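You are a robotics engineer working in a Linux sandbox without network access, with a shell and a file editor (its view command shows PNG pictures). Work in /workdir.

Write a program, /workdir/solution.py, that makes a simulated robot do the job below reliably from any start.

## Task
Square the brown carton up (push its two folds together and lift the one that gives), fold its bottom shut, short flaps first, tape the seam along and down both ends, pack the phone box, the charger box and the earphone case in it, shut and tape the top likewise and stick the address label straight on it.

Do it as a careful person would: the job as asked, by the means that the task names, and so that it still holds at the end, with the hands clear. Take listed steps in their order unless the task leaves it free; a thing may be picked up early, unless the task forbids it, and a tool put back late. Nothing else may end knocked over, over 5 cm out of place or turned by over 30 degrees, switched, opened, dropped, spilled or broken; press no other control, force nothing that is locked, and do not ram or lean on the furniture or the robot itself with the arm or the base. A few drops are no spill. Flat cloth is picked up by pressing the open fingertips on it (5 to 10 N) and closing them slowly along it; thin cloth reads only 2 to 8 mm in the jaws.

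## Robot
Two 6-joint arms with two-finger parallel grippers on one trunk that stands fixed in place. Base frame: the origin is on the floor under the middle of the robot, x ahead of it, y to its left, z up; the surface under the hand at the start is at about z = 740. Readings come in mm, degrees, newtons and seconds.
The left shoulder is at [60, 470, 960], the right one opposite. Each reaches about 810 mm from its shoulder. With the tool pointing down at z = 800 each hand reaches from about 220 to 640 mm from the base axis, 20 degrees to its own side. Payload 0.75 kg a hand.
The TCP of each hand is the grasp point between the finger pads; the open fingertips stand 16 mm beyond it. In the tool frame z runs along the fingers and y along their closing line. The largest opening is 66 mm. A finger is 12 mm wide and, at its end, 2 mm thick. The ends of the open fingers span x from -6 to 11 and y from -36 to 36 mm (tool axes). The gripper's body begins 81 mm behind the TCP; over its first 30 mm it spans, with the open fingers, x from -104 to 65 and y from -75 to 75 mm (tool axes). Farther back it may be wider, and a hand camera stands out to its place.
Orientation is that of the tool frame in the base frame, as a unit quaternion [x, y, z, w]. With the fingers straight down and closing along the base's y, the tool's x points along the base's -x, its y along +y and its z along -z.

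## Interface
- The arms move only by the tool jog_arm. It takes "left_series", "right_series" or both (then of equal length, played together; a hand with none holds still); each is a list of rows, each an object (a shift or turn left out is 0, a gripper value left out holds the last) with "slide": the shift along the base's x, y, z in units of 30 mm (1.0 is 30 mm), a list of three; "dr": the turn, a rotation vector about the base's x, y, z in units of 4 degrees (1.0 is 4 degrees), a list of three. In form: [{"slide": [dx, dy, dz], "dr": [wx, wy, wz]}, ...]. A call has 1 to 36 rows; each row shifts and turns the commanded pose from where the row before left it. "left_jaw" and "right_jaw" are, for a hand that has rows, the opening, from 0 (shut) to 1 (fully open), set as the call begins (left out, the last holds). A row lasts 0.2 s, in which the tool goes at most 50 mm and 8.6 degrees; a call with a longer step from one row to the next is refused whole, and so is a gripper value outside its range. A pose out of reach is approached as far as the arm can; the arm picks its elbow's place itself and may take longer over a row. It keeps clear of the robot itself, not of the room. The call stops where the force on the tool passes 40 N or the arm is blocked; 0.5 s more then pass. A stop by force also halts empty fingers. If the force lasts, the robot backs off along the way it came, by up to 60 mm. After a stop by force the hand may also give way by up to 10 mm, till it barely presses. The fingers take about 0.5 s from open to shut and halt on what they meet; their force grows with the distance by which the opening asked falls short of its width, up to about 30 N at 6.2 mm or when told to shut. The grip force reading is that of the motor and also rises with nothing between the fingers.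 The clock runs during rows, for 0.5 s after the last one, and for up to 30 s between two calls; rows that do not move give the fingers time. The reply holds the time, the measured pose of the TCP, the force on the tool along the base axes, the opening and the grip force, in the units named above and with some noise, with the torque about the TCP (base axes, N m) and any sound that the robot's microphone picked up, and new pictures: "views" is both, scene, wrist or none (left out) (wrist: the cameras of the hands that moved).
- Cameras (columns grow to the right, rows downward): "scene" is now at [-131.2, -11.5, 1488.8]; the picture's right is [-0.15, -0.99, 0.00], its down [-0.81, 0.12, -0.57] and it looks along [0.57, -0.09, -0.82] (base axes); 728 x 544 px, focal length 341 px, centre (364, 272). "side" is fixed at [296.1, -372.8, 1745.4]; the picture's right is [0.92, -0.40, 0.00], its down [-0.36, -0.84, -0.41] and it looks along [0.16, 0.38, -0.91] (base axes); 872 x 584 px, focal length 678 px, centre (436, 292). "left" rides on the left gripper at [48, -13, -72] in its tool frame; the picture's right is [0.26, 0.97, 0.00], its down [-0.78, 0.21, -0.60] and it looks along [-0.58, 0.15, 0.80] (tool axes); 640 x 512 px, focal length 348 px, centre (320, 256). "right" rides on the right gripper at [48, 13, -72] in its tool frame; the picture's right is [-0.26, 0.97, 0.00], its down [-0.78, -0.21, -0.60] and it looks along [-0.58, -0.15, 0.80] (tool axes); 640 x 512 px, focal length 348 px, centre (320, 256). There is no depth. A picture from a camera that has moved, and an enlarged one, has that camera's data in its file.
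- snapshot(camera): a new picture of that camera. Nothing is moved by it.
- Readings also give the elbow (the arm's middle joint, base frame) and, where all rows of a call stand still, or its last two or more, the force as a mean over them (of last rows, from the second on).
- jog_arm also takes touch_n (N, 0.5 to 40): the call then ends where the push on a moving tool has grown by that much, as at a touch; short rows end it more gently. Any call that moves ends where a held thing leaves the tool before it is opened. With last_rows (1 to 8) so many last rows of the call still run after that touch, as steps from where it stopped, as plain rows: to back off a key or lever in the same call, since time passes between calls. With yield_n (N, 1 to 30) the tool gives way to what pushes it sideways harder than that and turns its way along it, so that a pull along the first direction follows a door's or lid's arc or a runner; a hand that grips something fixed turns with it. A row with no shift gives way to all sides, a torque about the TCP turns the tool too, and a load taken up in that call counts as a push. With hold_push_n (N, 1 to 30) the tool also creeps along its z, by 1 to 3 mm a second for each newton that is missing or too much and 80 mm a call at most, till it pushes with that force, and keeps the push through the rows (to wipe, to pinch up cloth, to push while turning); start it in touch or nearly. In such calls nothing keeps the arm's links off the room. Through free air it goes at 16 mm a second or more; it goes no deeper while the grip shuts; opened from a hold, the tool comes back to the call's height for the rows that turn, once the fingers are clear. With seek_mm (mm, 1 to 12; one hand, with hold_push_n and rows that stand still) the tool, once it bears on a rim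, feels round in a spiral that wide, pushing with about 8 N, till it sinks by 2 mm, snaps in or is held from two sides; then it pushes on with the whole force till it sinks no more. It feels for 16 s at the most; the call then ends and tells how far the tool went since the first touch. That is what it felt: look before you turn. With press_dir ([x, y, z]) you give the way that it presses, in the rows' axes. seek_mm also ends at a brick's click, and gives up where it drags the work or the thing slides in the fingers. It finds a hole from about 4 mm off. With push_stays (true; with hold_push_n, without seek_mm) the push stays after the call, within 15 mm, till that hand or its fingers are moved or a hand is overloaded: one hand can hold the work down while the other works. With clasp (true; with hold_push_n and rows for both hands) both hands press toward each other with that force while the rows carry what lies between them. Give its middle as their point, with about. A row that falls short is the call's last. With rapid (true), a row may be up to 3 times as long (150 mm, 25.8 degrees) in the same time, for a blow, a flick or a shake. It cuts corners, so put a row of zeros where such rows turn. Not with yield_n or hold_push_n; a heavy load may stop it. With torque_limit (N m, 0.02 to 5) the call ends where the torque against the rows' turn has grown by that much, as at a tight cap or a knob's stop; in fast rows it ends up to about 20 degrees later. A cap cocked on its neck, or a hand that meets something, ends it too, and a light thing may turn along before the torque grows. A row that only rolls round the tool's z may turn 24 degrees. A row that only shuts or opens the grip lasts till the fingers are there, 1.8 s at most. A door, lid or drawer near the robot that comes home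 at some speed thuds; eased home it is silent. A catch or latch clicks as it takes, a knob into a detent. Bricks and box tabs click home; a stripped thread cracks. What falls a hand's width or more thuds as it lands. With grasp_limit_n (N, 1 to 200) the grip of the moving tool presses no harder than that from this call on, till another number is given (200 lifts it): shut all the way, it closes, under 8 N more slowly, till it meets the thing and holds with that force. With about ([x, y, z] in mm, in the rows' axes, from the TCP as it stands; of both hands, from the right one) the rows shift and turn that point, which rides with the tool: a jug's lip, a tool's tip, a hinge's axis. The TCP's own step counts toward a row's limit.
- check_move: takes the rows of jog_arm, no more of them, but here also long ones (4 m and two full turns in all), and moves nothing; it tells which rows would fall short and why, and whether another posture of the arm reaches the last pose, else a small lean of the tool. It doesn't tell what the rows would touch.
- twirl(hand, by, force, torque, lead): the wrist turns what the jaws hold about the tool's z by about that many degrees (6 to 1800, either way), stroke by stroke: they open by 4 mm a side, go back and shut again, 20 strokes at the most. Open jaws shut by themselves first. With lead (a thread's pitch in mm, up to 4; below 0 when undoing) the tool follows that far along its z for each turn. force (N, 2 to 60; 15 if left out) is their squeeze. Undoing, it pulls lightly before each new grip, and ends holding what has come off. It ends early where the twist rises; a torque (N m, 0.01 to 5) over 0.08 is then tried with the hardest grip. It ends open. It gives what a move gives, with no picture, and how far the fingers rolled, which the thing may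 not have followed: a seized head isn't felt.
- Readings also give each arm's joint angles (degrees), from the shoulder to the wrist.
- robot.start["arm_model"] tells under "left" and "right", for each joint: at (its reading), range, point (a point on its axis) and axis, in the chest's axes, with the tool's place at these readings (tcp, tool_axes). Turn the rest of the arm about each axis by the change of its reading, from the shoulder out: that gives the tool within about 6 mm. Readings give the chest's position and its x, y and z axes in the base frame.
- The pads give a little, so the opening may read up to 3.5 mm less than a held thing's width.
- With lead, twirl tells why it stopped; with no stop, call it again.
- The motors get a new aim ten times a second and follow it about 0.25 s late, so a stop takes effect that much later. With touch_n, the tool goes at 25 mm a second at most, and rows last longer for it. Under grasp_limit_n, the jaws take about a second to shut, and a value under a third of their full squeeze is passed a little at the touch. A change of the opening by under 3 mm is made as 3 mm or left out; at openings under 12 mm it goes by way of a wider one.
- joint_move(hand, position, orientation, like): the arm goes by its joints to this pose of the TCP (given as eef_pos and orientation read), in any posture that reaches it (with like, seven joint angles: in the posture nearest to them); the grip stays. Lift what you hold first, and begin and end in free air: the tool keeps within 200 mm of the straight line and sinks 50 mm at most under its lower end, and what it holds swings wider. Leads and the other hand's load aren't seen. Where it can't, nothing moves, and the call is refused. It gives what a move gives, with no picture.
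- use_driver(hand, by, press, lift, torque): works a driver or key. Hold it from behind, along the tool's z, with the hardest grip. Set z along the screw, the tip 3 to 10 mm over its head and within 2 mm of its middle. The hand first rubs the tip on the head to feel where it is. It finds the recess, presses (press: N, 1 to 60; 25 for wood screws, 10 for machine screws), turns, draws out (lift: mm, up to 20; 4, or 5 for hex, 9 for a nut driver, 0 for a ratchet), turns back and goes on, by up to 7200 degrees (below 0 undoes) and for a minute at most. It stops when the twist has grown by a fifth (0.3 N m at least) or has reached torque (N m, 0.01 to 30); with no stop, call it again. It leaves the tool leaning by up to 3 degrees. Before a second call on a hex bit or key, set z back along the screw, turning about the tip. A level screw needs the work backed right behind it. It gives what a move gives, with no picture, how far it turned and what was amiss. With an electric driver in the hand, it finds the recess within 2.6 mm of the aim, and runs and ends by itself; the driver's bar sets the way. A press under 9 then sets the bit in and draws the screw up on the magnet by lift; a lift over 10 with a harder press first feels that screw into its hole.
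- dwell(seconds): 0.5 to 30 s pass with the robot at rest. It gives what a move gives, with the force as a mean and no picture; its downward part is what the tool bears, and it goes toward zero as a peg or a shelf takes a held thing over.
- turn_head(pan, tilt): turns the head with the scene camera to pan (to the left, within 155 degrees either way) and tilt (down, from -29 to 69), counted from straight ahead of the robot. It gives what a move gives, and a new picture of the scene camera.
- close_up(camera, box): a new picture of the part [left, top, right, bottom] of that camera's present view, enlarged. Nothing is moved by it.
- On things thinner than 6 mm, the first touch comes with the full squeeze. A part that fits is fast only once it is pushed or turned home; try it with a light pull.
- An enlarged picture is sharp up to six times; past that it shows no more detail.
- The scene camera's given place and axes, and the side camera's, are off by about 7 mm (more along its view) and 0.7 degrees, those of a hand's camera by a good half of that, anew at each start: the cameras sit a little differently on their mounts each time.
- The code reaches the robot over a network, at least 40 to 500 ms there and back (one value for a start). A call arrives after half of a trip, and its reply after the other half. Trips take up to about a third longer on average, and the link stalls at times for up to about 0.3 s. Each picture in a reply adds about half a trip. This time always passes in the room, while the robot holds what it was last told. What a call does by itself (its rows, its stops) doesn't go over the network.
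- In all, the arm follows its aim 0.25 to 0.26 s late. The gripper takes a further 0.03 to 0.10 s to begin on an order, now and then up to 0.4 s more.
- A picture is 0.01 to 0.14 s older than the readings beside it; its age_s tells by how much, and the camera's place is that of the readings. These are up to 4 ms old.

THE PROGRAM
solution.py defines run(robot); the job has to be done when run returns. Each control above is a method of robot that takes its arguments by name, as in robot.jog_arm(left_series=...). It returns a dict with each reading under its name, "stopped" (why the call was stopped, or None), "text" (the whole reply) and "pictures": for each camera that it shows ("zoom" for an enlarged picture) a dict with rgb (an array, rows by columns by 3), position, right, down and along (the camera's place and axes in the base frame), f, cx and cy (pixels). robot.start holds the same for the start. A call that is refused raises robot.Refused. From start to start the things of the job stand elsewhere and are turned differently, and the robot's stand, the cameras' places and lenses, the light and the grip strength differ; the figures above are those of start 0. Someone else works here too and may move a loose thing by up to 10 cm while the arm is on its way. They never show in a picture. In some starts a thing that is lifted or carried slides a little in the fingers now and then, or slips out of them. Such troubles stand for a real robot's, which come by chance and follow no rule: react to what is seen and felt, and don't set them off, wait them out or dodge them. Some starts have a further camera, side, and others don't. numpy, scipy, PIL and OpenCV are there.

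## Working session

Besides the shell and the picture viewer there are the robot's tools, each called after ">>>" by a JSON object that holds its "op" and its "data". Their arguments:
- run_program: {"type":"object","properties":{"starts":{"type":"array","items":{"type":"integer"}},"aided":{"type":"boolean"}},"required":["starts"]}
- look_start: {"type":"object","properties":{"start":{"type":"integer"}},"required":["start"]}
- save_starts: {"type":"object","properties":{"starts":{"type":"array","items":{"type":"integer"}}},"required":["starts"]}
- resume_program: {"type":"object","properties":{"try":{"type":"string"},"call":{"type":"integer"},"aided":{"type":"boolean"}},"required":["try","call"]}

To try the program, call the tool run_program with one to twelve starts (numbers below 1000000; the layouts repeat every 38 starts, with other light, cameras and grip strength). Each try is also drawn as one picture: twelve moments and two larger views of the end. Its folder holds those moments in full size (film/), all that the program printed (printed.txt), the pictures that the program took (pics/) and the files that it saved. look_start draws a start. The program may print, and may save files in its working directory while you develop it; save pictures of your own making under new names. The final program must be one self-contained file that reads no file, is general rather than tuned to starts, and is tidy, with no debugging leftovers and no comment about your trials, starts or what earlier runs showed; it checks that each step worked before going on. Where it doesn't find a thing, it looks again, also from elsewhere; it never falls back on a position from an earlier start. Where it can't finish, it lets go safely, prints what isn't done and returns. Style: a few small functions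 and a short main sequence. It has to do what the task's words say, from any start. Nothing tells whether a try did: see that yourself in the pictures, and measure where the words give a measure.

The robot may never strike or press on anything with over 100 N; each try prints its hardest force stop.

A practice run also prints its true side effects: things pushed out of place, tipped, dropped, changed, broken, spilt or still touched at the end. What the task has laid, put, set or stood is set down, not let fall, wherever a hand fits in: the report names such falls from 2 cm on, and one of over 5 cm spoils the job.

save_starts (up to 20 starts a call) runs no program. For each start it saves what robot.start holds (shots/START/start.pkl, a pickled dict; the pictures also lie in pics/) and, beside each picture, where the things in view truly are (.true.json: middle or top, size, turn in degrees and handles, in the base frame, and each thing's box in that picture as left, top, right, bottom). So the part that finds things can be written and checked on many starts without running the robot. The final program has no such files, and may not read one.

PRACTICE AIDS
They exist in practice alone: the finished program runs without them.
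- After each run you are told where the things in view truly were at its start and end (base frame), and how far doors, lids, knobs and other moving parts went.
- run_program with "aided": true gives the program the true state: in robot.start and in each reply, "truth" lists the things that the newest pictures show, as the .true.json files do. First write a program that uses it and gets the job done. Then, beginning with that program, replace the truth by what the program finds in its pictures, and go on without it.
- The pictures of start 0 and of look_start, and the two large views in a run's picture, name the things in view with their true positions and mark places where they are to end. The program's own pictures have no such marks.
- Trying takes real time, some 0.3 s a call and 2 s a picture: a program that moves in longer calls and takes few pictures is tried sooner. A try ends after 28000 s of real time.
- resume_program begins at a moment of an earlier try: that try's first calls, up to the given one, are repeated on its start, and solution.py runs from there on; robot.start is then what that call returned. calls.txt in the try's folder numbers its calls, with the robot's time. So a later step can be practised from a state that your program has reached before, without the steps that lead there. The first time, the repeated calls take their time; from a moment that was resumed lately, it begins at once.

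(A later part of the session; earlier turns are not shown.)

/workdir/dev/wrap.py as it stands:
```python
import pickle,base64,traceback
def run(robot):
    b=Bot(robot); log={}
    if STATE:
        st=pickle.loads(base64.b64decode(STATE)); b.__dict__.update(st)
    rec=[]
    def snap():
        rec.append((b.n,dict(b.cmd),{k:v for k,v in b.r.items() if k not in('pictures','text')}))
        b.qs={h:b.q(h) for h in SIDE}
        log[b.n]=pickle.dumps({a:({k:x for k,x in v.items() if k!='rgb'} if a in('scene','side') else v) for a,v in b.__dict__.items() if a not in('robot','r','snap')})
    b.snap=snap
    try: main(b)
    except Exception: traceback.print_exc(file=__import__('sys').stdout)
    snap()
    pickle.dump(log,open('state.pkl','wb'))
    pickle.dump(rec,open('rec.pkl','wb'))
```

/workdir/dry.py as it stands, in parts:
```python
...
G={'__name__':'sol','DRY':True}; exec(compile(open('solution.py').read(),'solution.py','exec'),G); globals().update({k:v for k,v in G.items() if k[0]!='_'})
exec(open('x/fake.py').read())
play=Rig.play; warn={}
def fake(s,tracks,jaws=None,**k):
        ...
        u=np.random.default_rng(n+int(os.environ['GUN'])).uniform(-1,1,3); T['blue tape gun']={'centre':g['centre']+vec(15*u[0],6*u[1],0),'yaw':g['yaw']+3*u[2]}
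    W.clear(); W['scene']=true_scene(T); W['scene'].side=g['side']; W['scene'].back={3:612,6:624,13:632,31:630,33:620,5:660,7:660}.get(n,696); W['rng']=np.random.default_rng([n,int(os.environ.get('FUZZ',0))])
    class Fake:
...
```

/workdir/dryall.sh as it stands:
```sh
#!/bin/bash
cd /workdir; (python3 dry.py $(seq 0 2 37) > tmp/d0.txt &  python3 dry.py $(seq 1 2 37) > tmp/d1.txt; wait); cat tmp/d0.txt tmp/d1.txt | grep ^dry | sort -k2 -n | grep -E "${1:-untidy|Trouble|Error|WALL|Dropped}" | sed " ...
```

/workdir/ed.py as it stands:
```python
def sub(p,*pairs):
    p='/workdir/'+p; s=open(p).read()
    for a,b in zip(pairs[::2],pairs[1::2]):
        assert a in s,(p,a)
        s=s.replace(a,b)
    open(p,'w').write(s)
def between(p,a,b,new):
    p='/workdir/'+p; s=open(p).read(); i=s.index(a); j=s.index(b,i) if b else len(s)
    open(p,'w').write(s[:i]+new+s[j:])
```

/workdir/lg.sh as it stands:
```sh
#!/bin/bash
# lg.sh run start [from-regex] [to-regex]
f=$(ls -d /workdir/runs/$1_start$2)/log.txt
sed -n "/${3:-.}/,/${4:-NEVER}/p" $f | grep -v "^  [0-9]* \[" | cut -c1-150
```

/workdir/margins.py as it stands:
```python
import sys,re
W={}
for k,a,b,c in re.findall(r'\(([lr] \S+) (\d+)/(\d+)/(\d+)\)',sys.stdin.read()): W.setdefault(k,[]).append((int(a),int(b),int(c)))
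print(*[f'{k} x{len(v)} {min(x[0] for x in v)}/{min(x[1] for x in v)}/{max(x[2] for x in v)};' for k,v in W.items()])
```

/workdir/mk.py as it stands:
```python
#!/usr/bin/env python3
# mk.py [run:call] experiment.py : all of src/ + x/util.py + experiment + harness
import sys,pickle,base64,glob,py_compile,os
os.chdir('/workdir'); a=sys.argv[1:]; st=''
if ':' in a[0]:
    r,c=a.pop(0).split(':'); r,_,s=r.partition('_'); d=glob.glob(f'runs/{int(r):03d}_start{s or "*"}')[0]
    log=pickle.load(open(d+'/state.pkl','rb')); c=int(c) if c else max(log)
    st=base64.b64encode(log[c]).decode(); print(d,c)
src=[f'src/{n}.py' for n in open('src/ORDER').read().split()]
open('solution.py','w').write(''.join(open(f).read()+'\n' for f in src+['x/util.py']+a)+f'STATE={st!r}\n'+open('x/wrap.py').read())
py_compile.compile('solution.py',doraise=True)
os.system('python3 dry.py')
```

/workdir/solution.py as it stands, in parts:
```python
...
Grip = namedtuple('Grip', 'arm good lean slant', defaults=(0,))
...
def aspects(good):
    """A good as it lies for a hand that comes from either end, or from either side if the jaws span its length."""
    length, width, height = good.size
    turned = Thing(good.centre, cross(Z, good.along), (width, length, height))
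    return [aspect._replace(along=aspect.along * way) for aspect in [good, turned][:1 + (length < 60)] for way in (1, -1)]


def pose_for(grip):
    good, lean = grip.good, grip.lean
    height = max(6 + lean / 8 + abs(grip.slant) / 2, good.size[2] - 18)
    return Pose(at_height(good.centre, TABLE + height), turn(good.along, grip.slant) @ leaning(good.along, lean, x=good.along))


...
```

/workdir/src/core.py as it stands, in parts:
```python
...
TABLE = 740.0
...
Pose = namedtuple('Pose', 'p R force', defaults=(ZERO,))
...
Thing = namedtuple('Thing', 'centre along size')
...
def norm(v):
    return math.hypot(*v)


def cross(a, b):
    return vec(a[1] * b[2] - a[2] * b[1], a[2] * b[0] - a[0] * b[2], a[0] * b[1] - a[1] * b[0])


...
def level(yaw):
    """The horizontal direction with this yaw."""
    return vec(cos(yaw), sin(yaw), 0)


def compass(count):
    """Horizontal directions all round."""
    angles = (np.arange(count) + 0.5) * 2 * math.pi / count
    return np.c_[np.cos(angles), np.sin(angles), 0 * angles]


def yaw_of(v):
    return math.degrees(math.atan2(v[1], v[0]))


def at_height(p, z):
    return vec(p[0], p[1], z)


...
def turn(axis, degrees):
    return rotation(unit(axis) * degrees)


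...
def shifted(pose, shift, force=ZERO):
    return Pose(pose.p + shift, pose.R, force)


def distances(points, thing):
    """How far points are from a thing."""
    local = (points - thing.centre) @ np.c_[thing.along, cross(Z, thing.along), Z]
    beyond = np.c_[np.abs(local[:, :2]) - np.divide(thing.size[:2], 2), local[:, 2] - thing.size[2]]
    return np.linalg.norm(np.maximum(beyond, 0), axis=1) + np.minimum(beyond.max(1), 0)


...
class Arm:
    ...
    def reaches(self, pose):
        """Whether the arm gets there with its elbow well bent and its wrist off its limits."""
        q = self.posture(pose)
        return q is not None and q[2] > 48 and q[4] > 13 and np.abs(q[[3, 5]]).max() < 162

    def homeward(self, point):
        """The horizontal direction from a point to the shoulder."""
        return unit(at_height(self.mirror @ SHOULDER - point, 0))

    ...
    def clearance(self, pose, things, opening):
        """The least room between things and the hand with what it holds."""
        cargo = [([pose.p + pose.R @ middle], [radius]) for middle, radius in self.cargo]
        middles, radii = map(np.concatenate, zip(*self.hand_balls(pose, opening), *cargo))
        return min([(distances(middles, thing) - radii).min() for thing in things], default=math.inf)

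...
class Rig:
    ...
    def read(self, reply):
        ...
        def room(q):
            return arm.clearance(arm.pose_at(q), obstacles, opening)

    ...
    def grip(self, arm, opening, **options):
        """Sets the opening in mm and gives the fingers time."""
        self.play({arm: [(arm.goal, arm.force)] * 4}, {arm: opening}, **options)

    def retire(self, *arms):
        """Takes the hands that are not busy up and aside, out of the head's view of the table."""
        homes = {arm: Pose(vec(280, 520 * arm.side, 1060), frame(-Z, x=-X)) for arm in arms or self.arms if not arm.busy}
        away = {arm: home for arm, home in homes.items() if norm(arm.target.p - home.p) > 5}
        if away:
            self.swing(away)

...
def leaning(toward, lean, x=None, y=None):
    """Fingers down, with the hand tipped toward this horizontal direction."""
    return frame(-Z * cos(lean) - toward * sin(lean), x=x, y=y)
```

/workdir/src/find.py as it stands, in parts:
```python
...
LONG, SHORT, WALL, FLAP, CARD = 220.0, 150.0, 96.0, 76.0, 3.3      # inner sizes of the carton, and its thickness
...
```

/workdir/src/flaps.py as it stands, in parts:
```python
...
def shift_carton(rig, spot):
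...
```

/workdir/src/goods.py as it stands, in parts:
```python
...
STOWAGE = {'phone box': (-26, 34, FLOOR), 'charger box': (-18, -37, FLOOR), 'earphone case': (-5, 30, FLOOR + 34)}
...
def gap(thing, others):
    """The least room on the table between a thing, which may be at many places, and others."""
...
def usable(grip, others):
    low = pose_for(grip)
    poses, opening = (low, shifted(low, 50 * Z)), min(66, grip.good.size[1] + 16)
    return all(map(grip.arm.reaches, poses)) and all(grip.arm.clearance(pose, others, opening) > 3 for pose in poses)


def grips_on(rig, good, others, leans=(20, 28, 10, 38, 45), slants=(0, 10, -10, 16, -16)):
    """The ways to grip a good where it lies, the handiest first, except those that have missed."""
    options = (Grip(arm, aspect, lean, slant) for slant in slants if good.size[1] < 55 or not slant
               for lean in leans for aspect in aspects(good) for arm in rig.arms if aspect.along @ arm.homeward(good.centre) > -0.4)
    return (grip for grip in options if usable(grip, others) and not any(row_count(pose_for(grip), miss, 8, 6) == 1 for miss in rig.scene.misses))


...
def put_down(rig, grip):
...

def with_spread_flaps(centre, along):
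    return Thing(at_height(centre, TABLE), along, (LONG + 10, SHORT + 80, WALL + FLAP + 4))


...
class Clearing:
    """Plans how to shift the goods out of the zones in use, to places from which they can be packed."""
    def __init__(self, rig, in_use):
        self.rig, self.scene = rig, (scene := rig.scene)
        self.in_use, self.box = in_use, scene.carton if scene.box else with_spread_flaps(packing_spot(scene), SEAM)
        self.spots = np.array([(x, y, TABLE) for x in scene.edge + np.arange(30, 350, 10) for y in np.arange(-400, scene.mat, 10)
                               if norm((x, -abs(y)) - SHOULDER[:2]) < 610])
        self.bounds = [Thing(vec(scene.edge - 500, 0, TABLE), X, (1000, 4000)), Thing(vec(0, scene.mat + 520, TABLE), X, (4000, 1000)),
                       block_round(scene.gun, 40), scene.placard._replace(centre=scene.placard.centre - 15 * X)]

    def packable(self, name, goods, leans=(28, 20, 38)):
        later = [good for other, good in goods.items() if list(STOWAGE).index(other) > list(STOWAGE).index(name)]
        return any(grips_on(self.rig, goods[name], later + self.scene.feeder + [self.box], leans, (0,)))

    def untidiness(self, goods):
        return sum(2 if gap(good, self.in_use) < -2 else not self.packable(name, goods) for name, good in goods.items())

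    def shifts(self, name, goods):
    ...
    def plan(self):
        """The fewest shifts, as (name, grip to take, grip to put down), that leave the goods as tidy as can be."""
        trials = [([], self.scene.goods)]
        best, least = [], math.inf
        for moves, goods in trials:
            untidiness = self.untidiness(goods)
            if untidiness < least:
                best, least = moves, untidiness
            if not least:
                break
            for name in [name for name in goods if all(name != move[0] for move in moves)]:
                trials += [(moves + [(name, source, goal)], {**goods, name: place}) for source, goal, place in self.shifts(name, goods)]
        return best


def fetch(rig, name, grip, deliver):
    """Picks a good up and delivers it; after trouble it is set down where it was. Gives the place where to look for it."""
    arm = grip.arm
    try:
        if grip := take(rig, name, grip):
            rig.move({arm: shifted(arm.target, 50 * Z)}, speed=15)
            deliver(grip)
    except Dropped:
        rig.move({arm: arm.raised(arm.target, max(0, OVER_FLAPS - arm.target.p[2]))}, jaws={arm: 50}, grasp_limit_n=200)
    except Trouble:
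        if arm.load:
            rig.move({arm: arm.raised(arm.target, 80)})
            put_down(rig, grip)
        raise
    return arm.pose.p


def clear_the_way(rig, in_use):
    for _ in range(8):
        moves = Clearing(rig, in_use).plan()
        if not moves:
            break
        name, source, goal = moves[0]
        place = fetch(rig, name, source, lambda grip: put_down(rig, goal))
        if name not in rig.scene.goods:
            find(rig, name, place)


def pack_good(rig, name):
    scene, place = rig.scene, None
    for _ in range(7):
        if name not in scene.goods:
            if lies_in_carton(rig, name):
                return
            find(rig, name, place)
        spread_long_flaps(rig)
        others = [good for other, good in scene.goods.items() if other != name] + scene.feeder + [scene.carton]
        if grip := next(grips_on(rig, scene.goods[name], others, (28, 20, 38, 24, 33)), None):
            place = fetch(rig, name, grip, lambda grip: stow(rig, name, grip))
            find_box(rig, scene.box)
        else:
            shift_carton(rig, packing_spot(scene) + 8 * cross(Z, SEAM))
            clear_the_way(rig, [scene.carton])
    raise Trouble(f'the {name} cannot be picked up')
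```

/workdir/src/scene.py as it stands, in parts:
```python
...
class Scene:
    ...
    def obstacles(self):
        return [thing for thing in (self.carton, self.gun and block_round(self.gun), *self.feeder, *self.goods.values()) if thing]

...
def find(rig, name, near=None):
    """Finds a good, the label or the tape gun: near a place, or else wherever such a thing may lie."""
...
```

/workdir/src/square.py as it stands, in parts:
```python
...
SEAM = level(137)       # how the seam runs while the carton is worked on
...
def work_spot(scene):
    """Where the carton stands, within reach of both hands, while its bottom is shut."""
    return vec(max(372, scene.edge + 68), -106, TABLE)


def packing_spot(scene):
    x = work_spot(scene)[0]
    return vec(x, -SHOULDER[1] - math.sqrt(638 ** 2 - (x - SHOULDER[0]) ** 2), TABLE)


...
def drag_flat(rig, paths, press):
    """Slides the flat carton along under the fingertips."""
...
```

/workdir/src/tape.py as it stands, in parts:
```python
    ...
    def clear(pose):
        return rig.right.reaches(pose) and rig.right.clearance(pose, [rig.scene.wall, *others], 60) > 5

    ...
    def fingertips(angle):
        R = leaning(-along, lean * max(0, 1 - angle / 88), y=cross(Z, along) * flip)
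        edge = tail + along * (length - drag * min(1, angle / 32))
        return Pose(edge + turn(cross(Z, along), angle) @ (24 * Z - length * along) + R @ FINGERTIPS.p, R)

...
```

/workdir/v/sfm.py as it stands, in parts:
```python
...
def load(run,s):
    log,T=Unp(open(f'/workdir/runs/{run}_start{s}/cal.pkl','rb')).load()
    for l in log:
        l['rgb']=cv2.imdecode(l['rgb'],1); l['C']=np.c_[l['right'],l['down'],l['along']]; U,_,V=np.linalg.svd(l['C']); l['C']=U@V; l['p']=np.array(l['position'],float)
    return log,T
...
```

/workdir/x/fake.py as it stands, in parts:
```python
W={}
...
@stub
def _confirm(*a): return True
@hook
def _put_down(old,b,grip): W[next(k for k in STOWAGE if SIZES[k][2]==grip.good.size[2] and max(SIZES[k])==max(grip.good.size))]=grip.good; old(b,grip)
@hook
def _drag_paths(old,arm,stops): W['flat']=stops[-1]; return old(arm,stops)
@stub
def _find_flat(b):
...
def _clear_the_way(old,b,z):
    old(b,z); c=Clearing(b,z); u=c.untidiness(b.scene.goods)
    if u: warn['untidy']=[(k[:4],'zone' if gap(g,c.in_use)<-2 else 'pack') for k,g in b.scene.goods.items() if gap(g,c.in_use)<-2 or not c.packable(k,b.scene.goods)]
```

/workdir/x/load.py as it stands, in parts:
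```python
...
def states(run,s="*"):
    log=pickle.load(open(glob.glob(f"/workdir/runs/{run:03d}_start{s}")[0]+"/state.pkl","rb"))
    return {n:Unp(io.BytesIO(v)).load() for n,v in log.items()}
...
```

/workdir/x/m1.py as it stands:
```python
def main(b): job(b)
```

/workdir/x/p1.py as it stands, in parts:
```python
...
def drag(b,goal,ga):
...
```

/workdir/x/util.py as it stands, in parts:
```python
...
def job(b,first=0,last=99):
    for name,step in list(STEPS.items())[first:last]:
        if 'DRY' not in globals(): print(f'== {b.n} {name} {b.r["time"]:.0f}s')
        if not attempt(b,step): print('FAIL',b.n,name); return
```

```bash
cd /workdir; grep -E "^==|find|confirm|gauge|RETRY" runs/136_start17/log.txt | head -40; ./lg.sh 136 17 "pack the phone" "RETRY" | cut -c1-150 | head -50
```

```text
== 0 calibrate the arms 0s
== 49 find the things 95s
gauge [4 -3 0]
54 find earphone case [-10 0 80] 36 1
== 57 square the carton up 113s
59 confirm phon l True [0 1 0] 51
64 confirm phon l True [0 1 0] 48
== 131 shut and tape its bottom 359s
233 confirm tape r True [1 -1 0] 42
== 300 turn it over 802s
== 312 pack the phone box 842s
351 confirm phon l True [1 1 0] 47
356 confirm phon l True [1 1 0] 45
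== 377 pack the charger box 971s
379 confirm char l True [1 -1 -1] 51
384 confirm char l False [0 -1 0] 58
RETRY 447 the charger box cannot be picked up pack_good:1536
RETRY 523 the charger box cannot be picked up pack_good:1536
RETRY 602 the charger box cannot be picked up pack_good:1536
RETRY 677 the charger box cannot be picked up pack_good:1536
== 312 pack the phone box 842s
  320 drawn [0 0 0 1] th 87 [369 -86] 138 r [1 0 0] 10
324 box [369 -85] 138 3 [0 0 0 1] 42 e [0 0] 0 th 87 [0 -1 0 0]
  333 drawn [0 0 0 1] th 87 [372 -87] 137 r [0 1 -2] 9
  343 drawn [0 0 0 1] th 87 [372 -88] 137 l [1 0 -3] 17 r [1 1 -2] 9
  344 bent [0 -62 0 -61] th 88 [376 -86] 136 l [5 6 -2] 10 r [2 3 0] 9
349 box [376 -84] 135 2 [0 -30 -1 -30] 50 e [-1 1] 0 th 88 [0 2 -1 -1]
351 confirm phon l True [1 1 0] 47
356 confirm phon l True [1 1 0] 45
366 box [376 -84] 135 2 [0 -30 0 -30] 48 e [-1 1] 0 th 88 [0 2 0 -1]
  371 0 phone [-14 12 876] tilt 5 box [-1 0] [0 -32 0 -29] lag [1 0 0] 57
  372 in phone [-24 32 772] tilt 15 box [-1 1] [0 -32 0 -29] lag [1 2 -4] 57
  374 out phone [-25 31 764] tilt 0 box [1 5] [0 -32 0 -29] lag [-1 -2 4] 66
376 box [379 -80] 134 2 [0 -29 -1 -30] 46 e [-1 1] 0 th 88 [0 2 -1 -1]
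  377 inside phone box scene 110
== 377 pack the charger box 971s
379 confirm char l True [1 -1 -1] 51
384 confirm char l False [0 -1 0] 58
387 box [379 -80] 134 2 [0 -29 -1 -30] 46 e [-1 1] 0 th 88 [0 2 -1 -1]
  394 drawn [0 -30 0 -29] th 88 [368 -95] 137 r [0 0 -1] 9
398 box [367 -94] 137 2 [0 -30 -2 -30] 44 e [-1 1] 0 th 88 [0 0 -2 -1]
  404 drawn [0 -31 0 -29] th 88 [368 -95] 137 r [1 0 1] 8
408 box [367 -94] 137 3 [0 -31 -2 -30] 44 e [-1 0] 0 th 88 [0 0 -2 -1]
  412 drawn [0 -31 0 -29] th 88 [368 -95] 137 r [1 0 -1] 7
416 box [367 -93] 137 3 [0 -32 -1 -31] 44 e [-1 0] 0 th 88 [0 0 -1 -2]
  420 drawn [0 -32 0 -29] th 88 [366 -92] 138 r [0 1 -1] 5
424 box [365 -92] 137 3 [0 -32 0 -30] 44 e [-1 0] -1 th 88 [0 0 0 -2]
  434 drawn [0 -32 0 -29] th 88 [367 -90] 138 r [0 3 -2] 10
438 box [367 -89] 137 3 [0 -32 0 -30] 44 e [0 0] -1 th 88 [0 0 0 -1]
  443 drawn [0 -33 0 -29] th 88 [365 -93] 138 r [0 1 0] 10
447 box [365 -92] 138 2 [0 -32 -1 -30] 45 e [-1 0] 0 th 88 [0 0 -1 -1]
Trouble: the charger box cannot be picked up
RETRY 447 the charger box cannot be picked up pack_good:1536
```

View /workdir/runs/136_start17/film.png

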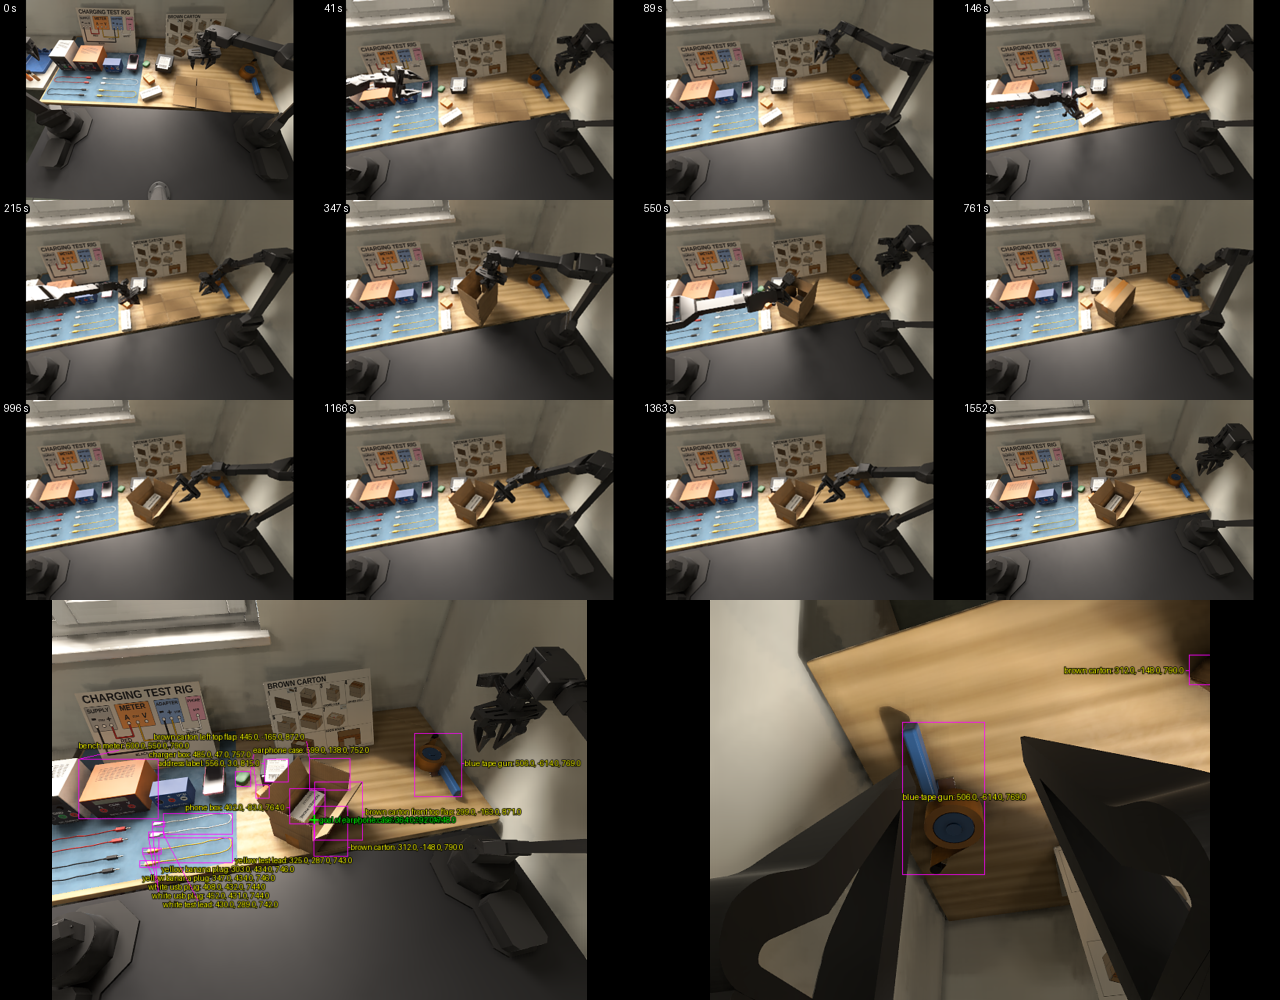

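```bash
cd /workdir && cat > tmp/e.py <<'EOF'
from ed import *
sub('src/goods.py','''def with_spread_flaps(centre, along):
    return Thing(at_height(centre, TABLE), along, (LONG + 10, SHORT + 80, WALL + FLAP + 4))
''','''def packing_zone(scene, margin=0):
    """Where the carton stands with its flaps spread."""
    return Thing(packing_spot(scene), SEAM, (LONG + 10 + 2 * margin, SHORT + 80 + 2 * margin, WALL + FLAP + 4))
''',
'''        self.in_use, self.box = in_use, scene.carton if scene.box else with_spread_flaps(packing_spot(scene), SEAM)
''','''        self.in_use, self.box = in_use, packing_zone(scene, 6 if scene.box else 0)
''',
'''            shift_carton(rig, packing_spot(scene) + 8 * cross(Z, SEAM))
            clear_the_way(rig, [scene.carton])
''','''            shift_carton(rig, packing_spot(scene) - 110 * Y)
            clear_the_way(rig, [packing_zone(scene)])
''')
sub('x/fake.py','''def _confirm(*a): return True
''','''def _confirm(b,arm,k,*a):
    if 'MOVE' not in os.environ or k not in STOWAGE or W.get('moved'): return True
    r=W.setdefault('mr',np.random.default_rng([W['n'],int(os.environ['MOVE'])]))
    if r.random()<.7: return True
    s=b.scene; g=s.goods[k]; W['moved']=1
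    for _ in range(300):
        n=Thing(g.centre+level(r.uniform(0,360))*r.uniform(40,100),turn(Z,r.uniform(-12,12))@g.along,g.size)
        if gap(n,[t for t in s.obstacles() if t is not g]+Clearing(b,[]).bounds)>6 and norm(n.centre[:2]-(60,470))<680:
            warn['moved']=k[:4],'box' if s.box else 'flat',n.centre[:2].round().tolist(),round(yaw_of(n.along)); s.goods[k]=n; return False
    return True
''')
sub('dry.py',"W.clear(); ","W.clear(); W['n']=n; ")
EOF
PYTHONPATH=. python3 tmp/e.py; grep -n with_spread src/*.py x/*.py | head; ./mk.py x/m1.py; MOVE=1 ./dryall.sh
```

```text
src/square.py:163:        scene.carton = with_spread_flaps(box.top, box.along)
dry 25 NameError("name 'with_spread_flaps' is not defined") square_up:1309 < attempt:2319 < job:2477 67
dry 0 NameError("name 'with_spread_flaps' is not defined") square_up:1309  68 (moved ('phon', 'flat', [335.0, 26.0], -99))
dry 1 NameError("name 'with_spread_flaps' is not defined") square_up:1309  66
dry 2 NameError("name 'with_spread_flaps' is not defined") square_up:1309  68 (moved ('phon', 'flat', [386.0, 91.0], -101))
dry 3 NameError("name 'with_spread_flaps' is not defined") square_up:1309  82 (moved ('earp', 'flat', [450.0, 29.0], 127))
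dry 4 NameError("name 'with_spread_flaps' is not defined") square_up:1309  42 (moved ('earp', 'flat', [435.0, 94.0], 91))
dry 5 NameError("name 'with_spread_flaps' is not defined") square_up:1309  55 (moved ('phon', 'flat', [367.0, 68.0], 82))
dry 6 NameError("name 'with_spread_flaps' is not defined") square_up:1309  67
dry 7 NameError("name 'with_spread_flaps' is not defined") square_up:1309  40
dry 8 NameError("name 'with_spread_flaps' is not defined") square_up:1309  69 (moved ('earp', 'flat', [425.0, 77.0], 98))
dry 9 NameError("name 'with_spread_flaps' is not defined") square_up:1309  40
dry 10 NameError("name 'with_spread_flaps' is not defined") square_up:1309  40
dry 11 NameError("name 'with_spread_flaps' is not defined") square_up:1309  56 (moved ('earp', 'flat', [318.0, -27.0], 129))

done
```

```bash
cd /workdir && cat src/square.py
```

```text
# ---------------------------------------------------------------- squaring up

SEAM = level(137)       # how the seam runs while the carton is worked on
FLAT = 10               # up to this opening the carton counts as flat


def work_spot(scene):
    """Where the carton stands, within reach of both hands, while its bottom is shut."""
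    return vec(max(372, scene.edge + 68), -106, TABLE)


def packing_spot(scene):
    x = work_spot(scene)[0]
    return vec(x, -SHOULDER[1] - math.sqrt(638 ** 2 - (x - SHOULDER[0]) ** 2), TABLE)


def flat_goal(scene):
    """Where the flat carton is squared up: on the table, and with room for a hand between it and the tape gun."""
    return vec(max(375, scene.edge + 70), max(-190, (scene.gun.p + scene.gun.R @ GUN_HANDLE)[1] + 340), TABLE)


def ramp(x, *points):
    """Piecewise linear in x, through points given as x, y, x, y, ..."""
    return float(np.interp(x, points[::2], points[1::2]))


def in_step(moments):
    """A list of {arm: pose} as {arm: list of poses}."""
    return {arm: [moment[arm] for moment in moments] for arm in moments[0]}


def drag_paths(arm, stops):
    """The paths of a hand's fingertips on those points of the flat carton that it reaches at all stops."""
    paths = []
    for length, width in product(np.linspace(-160, 160, 9), np.linspace(-100, 100, 5)):
        points = [centre + along * length + cross(along, Z) * width + 12 * Z for centre, along in stops]
        home = arm.homeward(points[0])
        options = ([Pose(p, leaning(home, lean, x=home)) for p in points] for lean in (12, 25, 34, 41, 47))
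        paths += islice((path for path in options if all(pose.p[0] > 290 and arm.reaches(pose) for pose in path)), 1)
    return paths


def plan_drag(rig, flat, goal):
    """Paths for both hands that take the flat carton as far toward its goal as they can; else one for the right hand."""
    def merit(paths):
        points = np.array([[pose.p for pose in path] for path in paths])
        apart = points[0] - points[-1]
        return min(norm(apart[0]), 300) - norm(points[:, 0].mean(0) - flat.centre) - 1000 * (apart[:, 1].min() < 170)

    swing = wrap(90 - yaw_of(flat.along))
    for arms, part in product((rig.arms, [rig.right]), (1, 0.7, 0.5, 0.3)):
        stops = [(flat.centre + (goal - flat.centre) * s, turn(Z, swing * s) @ flat.along) for s in np.linspace(0, part, 6)]
        best = max(product(*(drag_paths(arm, stops) for arm in arms)), key=merit, default=None)
        if best and (len(arms) == 1 or merit(best) > 0):
            return dict(zip(arms, best))
    raise Trouble('the flat carton is out of reach')


def drag_flat(rig, paths, press):
    """Slides the flat carton along under the fingertips."""
    rig.swing({arm: arm.raised(path[0], 100) for arm, path in paths.items()}, jaws={arm: 0 for arm in paths})
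    rig.reach({arm: shifted(path[0], 12 * Z) for arm, path in paths.items()})
    rig.move({arm: shifted(path[0], ZERO, -press * Z) for arm, path in paths.items()}, speed=8)
    rig.move({arm: [shifted(b, ZERO, 1.6 * (b.p - a.p) / max(norm(b.p - a.p), 4) - press * Z) for a, b in zip(path, path[1:])]
              for arm, path in paths.items()}, speed=12)
    rig.move({arm: [path[-1], arm.raised(path[-1], 100)] for arm, path in paths.items()})


def at_folds(rig, corner, along, angle=0.0, tilt=0.0, force=0.0, out=0.0, up=0.0):
    """Both hands at the folds of the tube that is open by angle and stands on its lower corner, tilted."""
    left = corner + LONG * (along * cos(tilt) + Z * sin(tilt))
    right = corner + SHORT * (Z * sin(angle - tilt) - along * cos(angle - tilt))
    push = force * unit(left - right)
    lean_left, lean_right = ramp(left[2] - TABLE, 5, 29, 45, 48), ramp(angle, 7, 28, 40, 40)
    return {rig.left: Pose(left + along * out + Z * up, leaning(along, lean_left, x=cross(Z, along)), -push * min(1, tilt / 4)),
            rig.right: Pose(right - along * (out + 5) + Z * (up + 3), leaning(-along, lean_right, x=-along), push)}


def squeeze_open(rig, tube):
    """Pushes the folds together, lifting the right one, until the tube is bent well past square."""
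    def hands(*state, **offsets):
        return {arm: shifted(pose, errors[arm], pose.force) for arm, pose in at_folds(rig, corner, along, *state, **offsets).items()}

    (left, right), (corner, along, opening) = rig.arms, tube
    start, errors = opening if opening > FLAT else 0, dict.fromkeys(rig.arms, ZERO)
    rig.swing(hands(start, out=13, up=90), jaws={left: 0, right: 30})
    rig.reach(hands(start, out=13, up=40))
    rig.move(hands(start, out=13, up=9), speed=15)
    if start:
        rig.feel({left: -Z})
        errors = {left: left.pose.p - hands()[left].p, right: 13 * along}
        rig.move({right: hands(start, 0, 3)[right]}, speed=5)
    else:
        rig.feel({left: -Z, right: -Z})
        hover = Pose(right.pose.p + 0.5 * Z, right.target.R)
        rig.move({right: [hover, shifted(hover, along * ((left.pose.p - hover.p) @ along - LONG - SHORT + 8))]}, speed=6)
        rig.move({right: Pose(right.pose.p, hover.R, 10 * along)}, speed=4)
        errors = {arm: arm.pose.p - pose.p for arm, pose in hands().items()}
        for angle, force in ((3, 13), (7, 14), (7, 26), (15, 15)):
            rig.move({right: hands(angle, 0, force)[right]}, speed=5)
    rig.move(in_step([hands(angle, ramp(angle, max(15, start), 0, 125, 35), ramp(angle, 30, 11, 60, 5))
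                      for angle in (22, 30, 50, 70, 90, 110, 128) if angle > start]), speed=8)
    rig.wait(60)
    rig.move(in_step([hands(120, 22, 2), hands(108, 11), hands(92, 4), hands(85, 2, out=5)]), speed=8)
    rig.move(hands(90, out=40, up=40), speed=12)
    rig.move({arm: shifted(arm.target, vec(0, 50 * arm.side, 150)) for arm in rig.arms})


def stand_on_top_flaps(rig, tube, spot):
    """Takes the lying tube by its upper bottom flap and stands it bottom up."""
    hand, along, away = rig.right, tube.along, cross(tube.along, Z)
    pinch = roof_of(tube) - away * (WALL / 2 + FLAP - 34)
    height = WALL + 2 * FLAP - 34

    def pitched(degrees):
        return frame(away * cos(degrees) - Z * sin(degrees), x=-along)

    R = pitched(28)
    before = Pose(pinch - 75 * R[:, 2], R)
    rig.swing({hand: shifted(before, 60 * Z)}, jaws={hand: 66})
    rig.reach({hand: before})
    rig.move({hand: Pose(pinch - 8 * Z, R)}, speed=15)
    rig.move({hand: Pose(pinch + 8 * Z, R)}, jaws={hand: 0}, speed=4, rest=2)
    hanging = vec(392, -110, TABLE + height + 30)
    rig.move({hand: [Pose(pinch + (hanging - pinch) * s + Z * 50 * sin(180 * s), pitched(28 + 62 * s))
                     for s in np.linspace(0.1, 1, 10)]}, speed=15)
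    start, swing = hanging - away * SHORT / 2, wrap(yaw_of(-SEAM) - yaw_of(along))
    path = [Pose(start + (at_height(spot, start[2]) - start) * s + turn(Z, swing * s) @ away * (SHORT + CARD) / 2,
                 turn(Z, swing * s) @ pitched(90)) for s in np.linspace(0.1, 1, 10)]
    rig.reach({hand: path})
    rig.move({hand: shifted(path[-1], -32 * Z, -Z)}, speed=6)
    rig.grip(hand, 40)
    rig.move({hand: shifted(path[-1], 60 * Z)}, speed=15)
    return Box(at_height(spot, TABLE + FLAP + WALL), SEAM, -6)


def line_flat_up(rig):
    """Brings the flat carton to where it is squared up."""
    goal = flat_goal(rig.scene)
    for press in (5, 7, 9, 11, 11, 11, 11):
        flat = rig.scene.carton
        if norm(flat.centre - goal) < 14 and abs(wrap(yaw_of(flat.along) - 90)) < 5:
            return
        drag_flat(rig, plan_drag(rig, flat, goal), press)
        find_flat(rig)
    raise Trouble('the flat carton does not slide')


def square_up(rig):
    scene = rig.scene
    for _ in range(4):
        if scene.box or scene.tube.opening > 75:
            break
        for _ in range(2 if scene.tube.opening < FLAT else 0):
            clear_the_way(rig, zones_in_use(scene))
            line_flat_up(rig)
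        squeeze_open(rig, scene.tube)
        find_tube(rig)
    else:
        raise Trouble('the carton does not open')
    if not scene.box:
        box = stand_on_top_flaps(rig, scene.tube, work_spot(scene))
        scene.carton = with_spread_flaps(box.top, box.along)
        find_box(rig, box, reach=60, swing=25)
```

```bash
cd /workdir && cat > tmp/e.py <<'EOF'
from ed import *
sub('src/square.py','''        scene.carton = with_spread_flaps(box.top, box.along)
''','''        scene.carton = Thing(work_spot(scene), SEAM, (LONG + 40, SHORT + 60, WALL + 2 * FLAP))
''')
EOF
PYTHONPATH=. python3 tmp/e.py; ./mk.py x/m1.py; MOVE=1 ./dryall.sh
```

```text
dry 25 ok 401 (l views_of 41/95/15)
l views_of x38 41/95/15; l push_short_flaps x1 44/58/10;
done
```

```bash
cd /workdir && for m in 2 3; do MOVE=$m FUZZ=$m ./dryall.sh; done
```

```text
l views_of x38 40/94/15; l stow x2 42/53/36; l bend_flap x3 108/10/73;
done
Still running in the background as job /tmp/bash_jobs.1000/bca71999b193 (pid 20384).
```

```bash
cd /workdir && cat /tmp/bash_jobs.1000/bca71999b193/stdout; cat > x/r.py <<'EOF'
def main(b):
    if 'DRY' in globals(): return
    job(b,6,8)
EOF
./mk.py 136_17:387 x/r.py
```

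```text
l views_of x38 40/94/15; l stow x2 42/53/36; l bend_flap x3 108/10/73;
done
l views_of x38 40/94/15; l stow x4 42/53/37; l bend_flap x3 105/9/72; l lay_label x1 89/27/163; l push_short_flaps x1 41/58/11;
done
dry 25 ok 387
runs/136_start17 387
```

>>> {"op": "resume_program", "data": {"try": "136_start17", "call": 387, "aided": true}}

```text
start 17: the program ran to its end; ended at 2788 s after 917 calls; force stops 0; side effects: none; picture: runs/137_start17/film.png
truly, at the start (base frame, mm): phone box middle [331.0, 81.0, 757.0], turned -64.0 degrees; brown carton inside top [325.0, -179.0, 818.0], turned -97.0 degrees; charger box middle [450.0, 104.0, 757.0], turned -49.0 degrees; earphone case middle [599.0, 138.0, 752.0], turned 57.0 degrees; address label middle [556.0, 3.0, 815.0], turned -100.0 degrees; brown carton left wall middle [371.0, -149.0, 748.0], turned to 2.0 degrees (shut 90.0, open 0.0); brown carton left top flap middle [453.0, -159.0, 748.0], turned to 0.0 degrees (shut 90.0, open 0.0); brown carton left bottom flap middle [289.0, -139.0, 748.0], turned to 0.0 degrees (shut 90.0, open 0.0); brown carton front top flap middle [452.0, -194.0, 742.0], turned to 0.0 degrees (shut 90.0, open 0.0); brown carton front bottom flap middle [281.0, -173.0, 742.0], turned to 0.0 degrees (shut 90.0, open 0.0); brown carton back wall middle [348.0, -333.0, 751.0], turned to 178.0 degrees (shut 90.0, open 0.0); brown carton back top flap middle [434.0, -343.0, 751.0], turned to 0.0 degrees (shut 90.0, open 0.0); brown carton back bottom flap middle [263.0, -322.0, 751.0], turned to 0.0 degrees (shut 90.0, open 0.0); dust brush middle [418.0, 902.0, 790.0], turned -90.0 degrees; bench supply middle [595.0, 720.0, 810.0], turned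 -90.0 degrees; label feeder middle [582.0, -2.0, 777.0], turned -100.0 degrees
truly, at the end (base frame, mm): brown carton middle [317.0, -254.0, 793.0], turned 137.0 degrees; phone box middle [411.0, -187.0, 765.0], turned 136.0 degrees; brown carton inside top [369.0, -198.0, 749.0], turned 137.0 degrees; charger box middle [485.0, 47.0, 757.0], turned -54.0 degrees; earphone case middle [599.0, 138.0, 752.0], turned 57.0 degrees; address label middle [556.0, 3.0, 815.0], turned -100.0 degrees; brown carton front top flap middle [304.0, -267.0, 874.0], turned to -32.9 degrees (shut 90.0, open 0.0); yellow banana plug middle [303.0, 434.0, 746.0], turned 0.0 degrees; yellow banana plug middle [347.0, 434.0, 746.0], turned 0.0 degrees; brown carton left top flap middle [450.0, -270.0, 874.0], turned to -0.0 degrees (shut 90.0, open 0.0); white usb plug middle [408.0, 432.0, 744.0], turned 0.0 degrees; white usb plug middle [452.0, 431.0, 744.0], turned 0.0 degrees; blue tape gun middle [506.0, -614.0, 769.0], turned -4.0 degrees; yellow test lead middle [325.0, 287.0, 743.0]; brown carton left wall middle [449.0, -272.0, 792.0], turned to 87.5 degrees (shut 90.0, open 0.0); bench meter middle [600.0, 550.0, 790.0], turned -90.0 degrees
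truly, parts that move: brown carton left wall turns from 90 (shut) to 0 (open) degrees: 2 at the start, 2 to 135 on the way, 87.5 at the end; brown carton left top flap turns from 90 (shut) to 0 (open) degrees: 0 at the start, 0 to 0 on the way, -0 at the end; brown carton left bottom flap turns from 90 (shut) to 0 (open) degrees: 0 at the start, -0.2 to 150.9 on the way, 89.7 at the end; brown carton front top flap turns from 90 (shut) to 0 (open) degrees: 0 at the start, -64.3 to 4.4 on the way, -32.9 at the end; brown carton front bottom flap turns from 90 (shut) to 0 (open) degrees: 0 at the start, -5.5 to 90.4 on the way, 88.8 at the end; brown carton back wall turns from 90 (shut) to 0 (open) degrees: 178 at the start, 45 to 178 on the way, 92.5 at the end; brown carton back top flap turns from 90 (shut) to 0 (open) degrees: 0 at the start, -62.5 to 5.9 on the way, -29.1 at the end; brown carton back bottom flap turns from 90 (shut) to 0 (open) degrees: 0 at the start, -15.6 to 90.5 on the way, 88.8 at the end
1157 box [375 -198] 136 3 [-1 -32 -1 -31] 44 e [1 1] -1 th 88 [-1 1 -1 -1]
  1167 drawn [0 -33 0 -30] th 88 [370 -86] 138 r [-1 2 -1] 4
  1173 drawn [0 -34 0 -31] th 88 [370 -86] 138 l [0 -1 1] 2 r [0 2 -1] 5
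  1174 bent [0 -63 0 -60] th 88 [371 -85] 137 l [-1 -1 0] 6 r [-2 5 -2] 6
1179 box [369 -83] 137 3 [0 -31 -1 -31] 43 e [0 2] 0 th 88 [0 1 -1 -2]
  1189 drawn [0 -32 0 -29] th 88 [371 -197] 137 r [1 1 0] 8
1193 box [373 -195] 137 3 [-1 -31 0 -31] 44 e [1 1] 0 th 88 [-1 1 0 -1]
  1203 drawn [0 -33 0 -29] th 88 [372 -88] 137 r [1 2 -1] 2
  1207 drawn [0 -32 0 -30] th 88 [372 -87] 137 l [-1 -1 1] 5 r [0 3 -1] 3
  1208 bent [0 -64 0 -59] th 88 [371 -87] 137 l [-1 -1 -1] 10 r [1 6 -5] 5
1213 box [370 -86] 137 3 [0 -32 -1 -31] 42 e [1 1] 0 th 88 [0 1 -1 -2]
  1223 drawn [0 -34 0 -29] th 88 [372 -198] 137 r [1 2 -1] 9
1227 box [373 -196] 137 3 [-1 -33 0 -30] 43 e [1 0] 0 th 88 [-1 1 0 -1]
  1234 drawn [0 -34 0 -29] th 88 [369 -88] 137 r [-1 1 -1] 10
  1241 drawn [0 -35 0 -30] th 88 [369 -89] 137 l [0 -2 1] 5 r [0 0 -2] 8
  1242 bent [0 -63 0 -60] th 88 [370 -87] 137 l [-1 -1 0] 10 r [-1 4 -3] 5
1247 box [370 -85] 137 3 [0 -31 -1 -31] 41 e [2 1] 0 th 88 [0 1 -1 -2]
  1257 drawn [0 -32 0 -29] th 88 [375 -196] 137 r [1 3 -1] 8
1261 box [376 -194] 137 3 [-1 -31 -1 -30] 43 e [1 1] 0 th 88 [-1 1 -1 -1]
  1271 drawn [0 -32 0 -29] th 88 [369 -86] 138 r [-1 2 -1] 4
  1281 drawn [0 -33 0 -29] th 88 [369 -87] 138 l [-1 -2 2] 10 r [0 2 -2] 4
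  1282 bent [0 -64 0 -59] th 88 [371 -86] 137 l [0 -2 -1] 10 r [-1 6 -4] 5
1287 box [370 -85] 137 3 [0 -31 -1 -31] 42 e [2 1] 0 th 88 [-1 1 -1 -2]
  1297 drawn [0 -33 0 -29] th 88 [371 -199] 137 r [1 2 -1] 7
1301 box [373 -198] 137 3 [-1 -32 -1 -31] 43 e [1 1] 0 th 88 [-1 1 -1 -2]
Trouble: the charger box cannot be picked up
RETRY 1301 the charger box cannot be picked up pack_good:1537
  1301 at l [275 524 1065] lag [5 -4 -5] [1 0 1] 30 r [278 -523 1060] lag [2 3 0] [2 -1 -3] 30
FAIL 1304 pack the charger box
```

```bash
cd /workdir && cat x/load.py; cat > tmp/t1.py <<'EOF'
exec(open('x/load.py').read())
S=states(137,17); b=S[max(S)] if isinstance(S,dict) else S(1301)
sc=b.scene; g=sc.goods['charger box']; print(g, sc.feeder, gap(g,sc.feeder), sc.goods, sc.misses)
others=sc.feeder+[sc.goods['earphone case']]
for lean in (0,10,20,28,38,45,55):
  for slant in (0,10,-10,16,-16,25,-25):
    for a in aspects(g):
      for arm in b.arms:
        gr=Grip(arm,a,lean,slant); low=pose_for(gr)
        if arm.reaches(low) and arm.reaches(shifted(low,50*Z)):
            c=min(arm.clearance(p,others,66) for p in (low,shifted(low,50*Z)))
            if c>-6: print(arm.name,round(yaw_of(a.along)),lean,slant,round(c,1))
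EOF
python3 tmp/t1.py
```

```text
import sys,pickle,io,glob,types,numpy as np
G={'__name__':'sol','DRY':1}
exec(''.join(open(f'/workdir/src/{n}.py').read()+'\n' for n in open('/workdir/src/ORDER').read().split())+open('/workdir/x/util.py').read()+'STATE=""\n'+open('/workdir/x/wrap.py').read(),G)
globals().update({k:v for k,v in G.items() if k!='__name__'})
def rec(run,s="*"): return Unp(open(glob.glob(f"/workdir/runs/{run:03d}_start{s}")[0]+"/rec.pkl","rb")).load()
sys.modules['<run_path>']=types.ModuleType('<run_path>')
def states(run,s="*"):
    log=pickle.load(open(glob.glob(f"/workdir/runs/{run:03d}_start{s}")[0]+"/state.pkl","rb"))
    return {n:Unp(io.BytesIO(v)).load() for n,v in log.items()}
def jac(a,q):
    t0=a.tcp(q); J=[]
    for i in range(6):
        t=a.tcp(q+0.01*np.eye(6)[i]); J.append(np.r_[(t.p-t0.p)/1000,np.radians(turn_between(t0.R,t.R))]/np.radians(0.01))
    return np.array(J)Traceback (most recent call last):
  File "/workdir/tmp/t1.py", line 3, in <module>
    sc=b.scene; g=sc.goods['charger box']; print(g, sc.feeder, gap(g,sc.feeder), sc.goods, sc.misses)
       ^^^^^^^
AttributeError: 'dict' object has no attribute 'scene'
```

```bash
cd /workdir && sed -i "s/^S=states(137,17);.*/S=states(137,17); b=types.SimpleNamespace(**S[max(S)])/" tmp/t1.py && python3 tmp/t1.py
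```

```text
Thing(centre=array([489.4,  43.2, 740. ]), along=array([0.8, 0.6, 0. ]), size=(75, 50, 34)) [Thing(centre=array([560.6,  -0.4, 740. ]), along=array([ 1. , -0.2,  0. ]), size=(114, 76, 75)), Thing(centre=array([586.1,  -5. , 740. ]), along=array([ 1. , -0.2,  0. ]), size=(120, 122, 75))] -15.442229682349492 {'earphone case': Thing(centre=array([593.6, 134.9, 740. ]), along=array([0.7, 0.7, 0. ]), size=(58, 46, 24)), 'charger box': Thing(centre=array([489.4,  43.2, 740. ]), along=array([0.8, 0.6, 0. ]), size=(75, 50, 34))} []
left -144 10 25 -5.6
left -144 20 25 -4.1
left -144 28 16 -5.4
left -144 28 25 -3.8
left -144 38 10 -5.9
right -144 38 10 -5.9
left -144 38 16 -5.1
right -144 38 16 -5.1
left -144 38 25 -3.5
right -144 38 25 -3.5
right -144 45 10 -5.6
left -144 45 16 -4.9
right -144 45 16 -4.9
left -144 45 25 -3.3
right -144 45 25 -3.3
right -144 55 10 -5.3
right -144 55 16 -4.6
left -144 55 25 -3.0
right -144 55 25 -3.0
```

```bash
cd /workdir && cat > tmp/e.py <<'EOF'
from ed import *
sub('src/square.py','''def drag_flat(rig, paths, press):
    """Slides the flat carton along under the fingertips."""''','''def drag(rig, paths, press):
    """Slides a thing along the table under the fingertips."""''','drag_flat(','drag(')
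sub('src/goods.py','''    return all(map(grip.arm.reaches, poses)) and all(grip.arm.clearance(pose, others, opening) > 3 for pose in poses)
''','''    return (all(map(grip.arm.reaches, poses)) and all(grip.arm.clearance(pose, others, opening) > 3 for pose in poses)
            and gap(grip.good, [other for other in others if other.size[2] > 60]) > -3)
''',
'''    def untidiness(self, goods):
        return sum(2 if gap(good, self.in_use) < -2 else not self.packable(name, goods) for name, good in goods.items())
''','''    def untidiness(self, name, goods):
        return 2 if gap(goods[name], self.in_use) < -2 else not self.packable(name, goods)
''',
'''            untidiness = self.untidiness(goods)
''','''            untidiness = sum(self.untidiness(name, goods) for name in goods)
''',
'''        return best


''','''        return best

    def slides(self, name):
        """Paths, as {arm: poses}, for fingertips that slide a good which can't be gripped to where it can."""
        good = self.scene.goods[name]
        others = [thing for thing in self.scene.obstacles() if thing is not good]
        if not self.untidiness(name, self.scene.goods) or any(grips_on(self.rig, good, others)):
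            return
        for distance, way in product((40, 70, 100), compass(16)):
            stops = good.centre + np.outer(np.linspace(0, distance, 5), way)
            rooms = [gap(good._replace(centre=stops), [other]) for other in others + self.bounds]
            if any(room.min() < min(room[0] - 1, 5) for room in rooms) or not any(grips_on(self.rig, good._replace(centre=stops[-2]), others)):
                continue
            for shift, arm, lean in product((0, 0.25, -0.25), self.rig.arms, (15, 30, 45)):
                home = arm.homeward(good.centre)
                path = [Pose(stop + good.along * good.size[0] * shift + Z * good.size[2], leaning(home, lean, x=home)) for stop in stops]
                if all(arm.reaches(pose) and arm.clearance(pose, others, 0) > 3 for pose in path):
                    yield {arm: path}


''')
between('src/goods.py','def clear_the_way','def pack_good','''def clear_the_way(rig, in_use):
    goods = rig.scene.goods
    for _ in range(8):
        clearing = Clearing(rig, in_use)
        if moves := clearing.plan():
            name, source, goal = moves[0]
            place = fetch(rig, name, source, lambda grip: put_down(rig, goal))
        elif slide := next(((name, paths) for name in goods for paths in clearing.slides(name)), None):
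            name, paths = slide
            rig.retire()
            drag(rig, paths, 5)
            place = goods.pop(name).centre
        else:
            break
        if name not in goods:
            find(rig, name, place)


''')
sub('x/fake.py','''u=c.untidiness(b.scene.goods)''','''u=sum(c.untidiness(k,b.scene.goods) for k in b.scene.goods)''',
'''if gap(n,[t for t in s.obstacles() if t is not g]+Clearing(b,[]).bounds)>6''','''if gap(n,[t for t in s.obstacles() if t is not g and t is not s.label]+Clearing(b,[]).bounds)>4''',
'''@hook
def _drag_paths''','''@hook
def _drag(old,b,paths,press):
    old(b,paths,press); p=list(paths.values())[0]
    for k,g in b.scene.goods.items():
        if p[0].p[2]>760 and distances(p[0].p[None],g)[0]<1: W[k]=g._replace(centre=g.centre+p[-1].p-p[0].p); warn['slid']=k[:4],round(norm(p[-1].p-p[0].p))
@hook
def _drag_paths''')
EOF
PYTHONPATH=. python3 tmp/e.py; grep -n "drag_flat" src/* x/fake.py x/util.py; cat > tmp/t1.py <<'EOF'
exec(open('x/load.py').read())
S=states(137,17); b=types.SimpleNamespace(**S[max(S)])
c=Clearing(b,[packing_zone(b.scene)]); print(c.plan())
for k in b.scene.goods:
    for p in islice(c.slides(k),3):
        (a,p),=p.items(); print(k,a.name,p[0].p,p[-1].p,p[0].R[:,2])
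EOF
python3 tmp/t1.py; sed -i 's/^    if r.random()<.7: return True/    if r.random()<(.5 if b.scene.box else .85): return True/' x/fake.py; ./mk.py x/m1.py; ./dryall.sh "untidy|Trouble|Error|WALL|Dropped|slid'"; grep -h "(slid " tmp/d?.txt
```

```text
[]
charger box left [489.4  43.2 774. ] [481.6  82.5 774. ] [ 0.2 -0.2 -1. ]
charger box left [489.4  43.2 774. ] [481.6  82.5 774. ] [ 0.4 -0.4 -0.9]
charger box left [504.6  54.2 774. ] [496.8  93.4 774. ] [ 0.2 -0.2 -1. ]
dry 25 ok 401 (l views_of 41/95/15)
l views_of x38 41/95/15; l push_short_flaps x1 44/58/10;
done
dry 3 ok 420 (slid ('earp', 40)) (l views_of 41/95/15)
dry 15 ok 424 (slid ('char', 40)) (slide [ 0. 20. 16.]) (l views_of 41/95/15)
```

```bash
cd /workdir && cat > x/dbg.py <<'EOF'
@hook
def _drag(old,b,paths,press):
    s=b.scene
    if list(paths.values())[0][0].p[2]>760: print(s.box is not None,[(k[:4],g.centre[:2],round(yaw_of(g.along)),[round(float(gap(g,[o]))) for o in s.feeder+[s.carton,packing_zone(s)]]) for k,g in s.goods.items()])
    old(b,paths,press)
def main(b): job(b)
EOF
./mk.py x/dbg.py; python3 dry.py 3 15
```

```text
dry 25 ok 401 (l views_of 41/95/15)
False [('earp', array([502.,  84.]), 132, [-5, 18, 121, 73]), ('phon', array([315., 120.]), 45, [150, 173, 86, 38]), ('char', array([415., 120.]), 45, [76, 99, 110, 27])]
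dry 3 ok 420 (slid ('earp', 40)) (l views_of 41/95/15)
False [('phon', array([309., 155.]), -82, [185, 208, 113, 23]), ('char', array([494., 137.]), 121, [-3, 20, 55, 97]), ('earp', array([385., 170.]), -175, [114, 137, 139, 69])]
dry 15 ok 424 (slid ('char', 40)) (slide [ 0. 20. 16.]) (l views_of 41/95/15)
```

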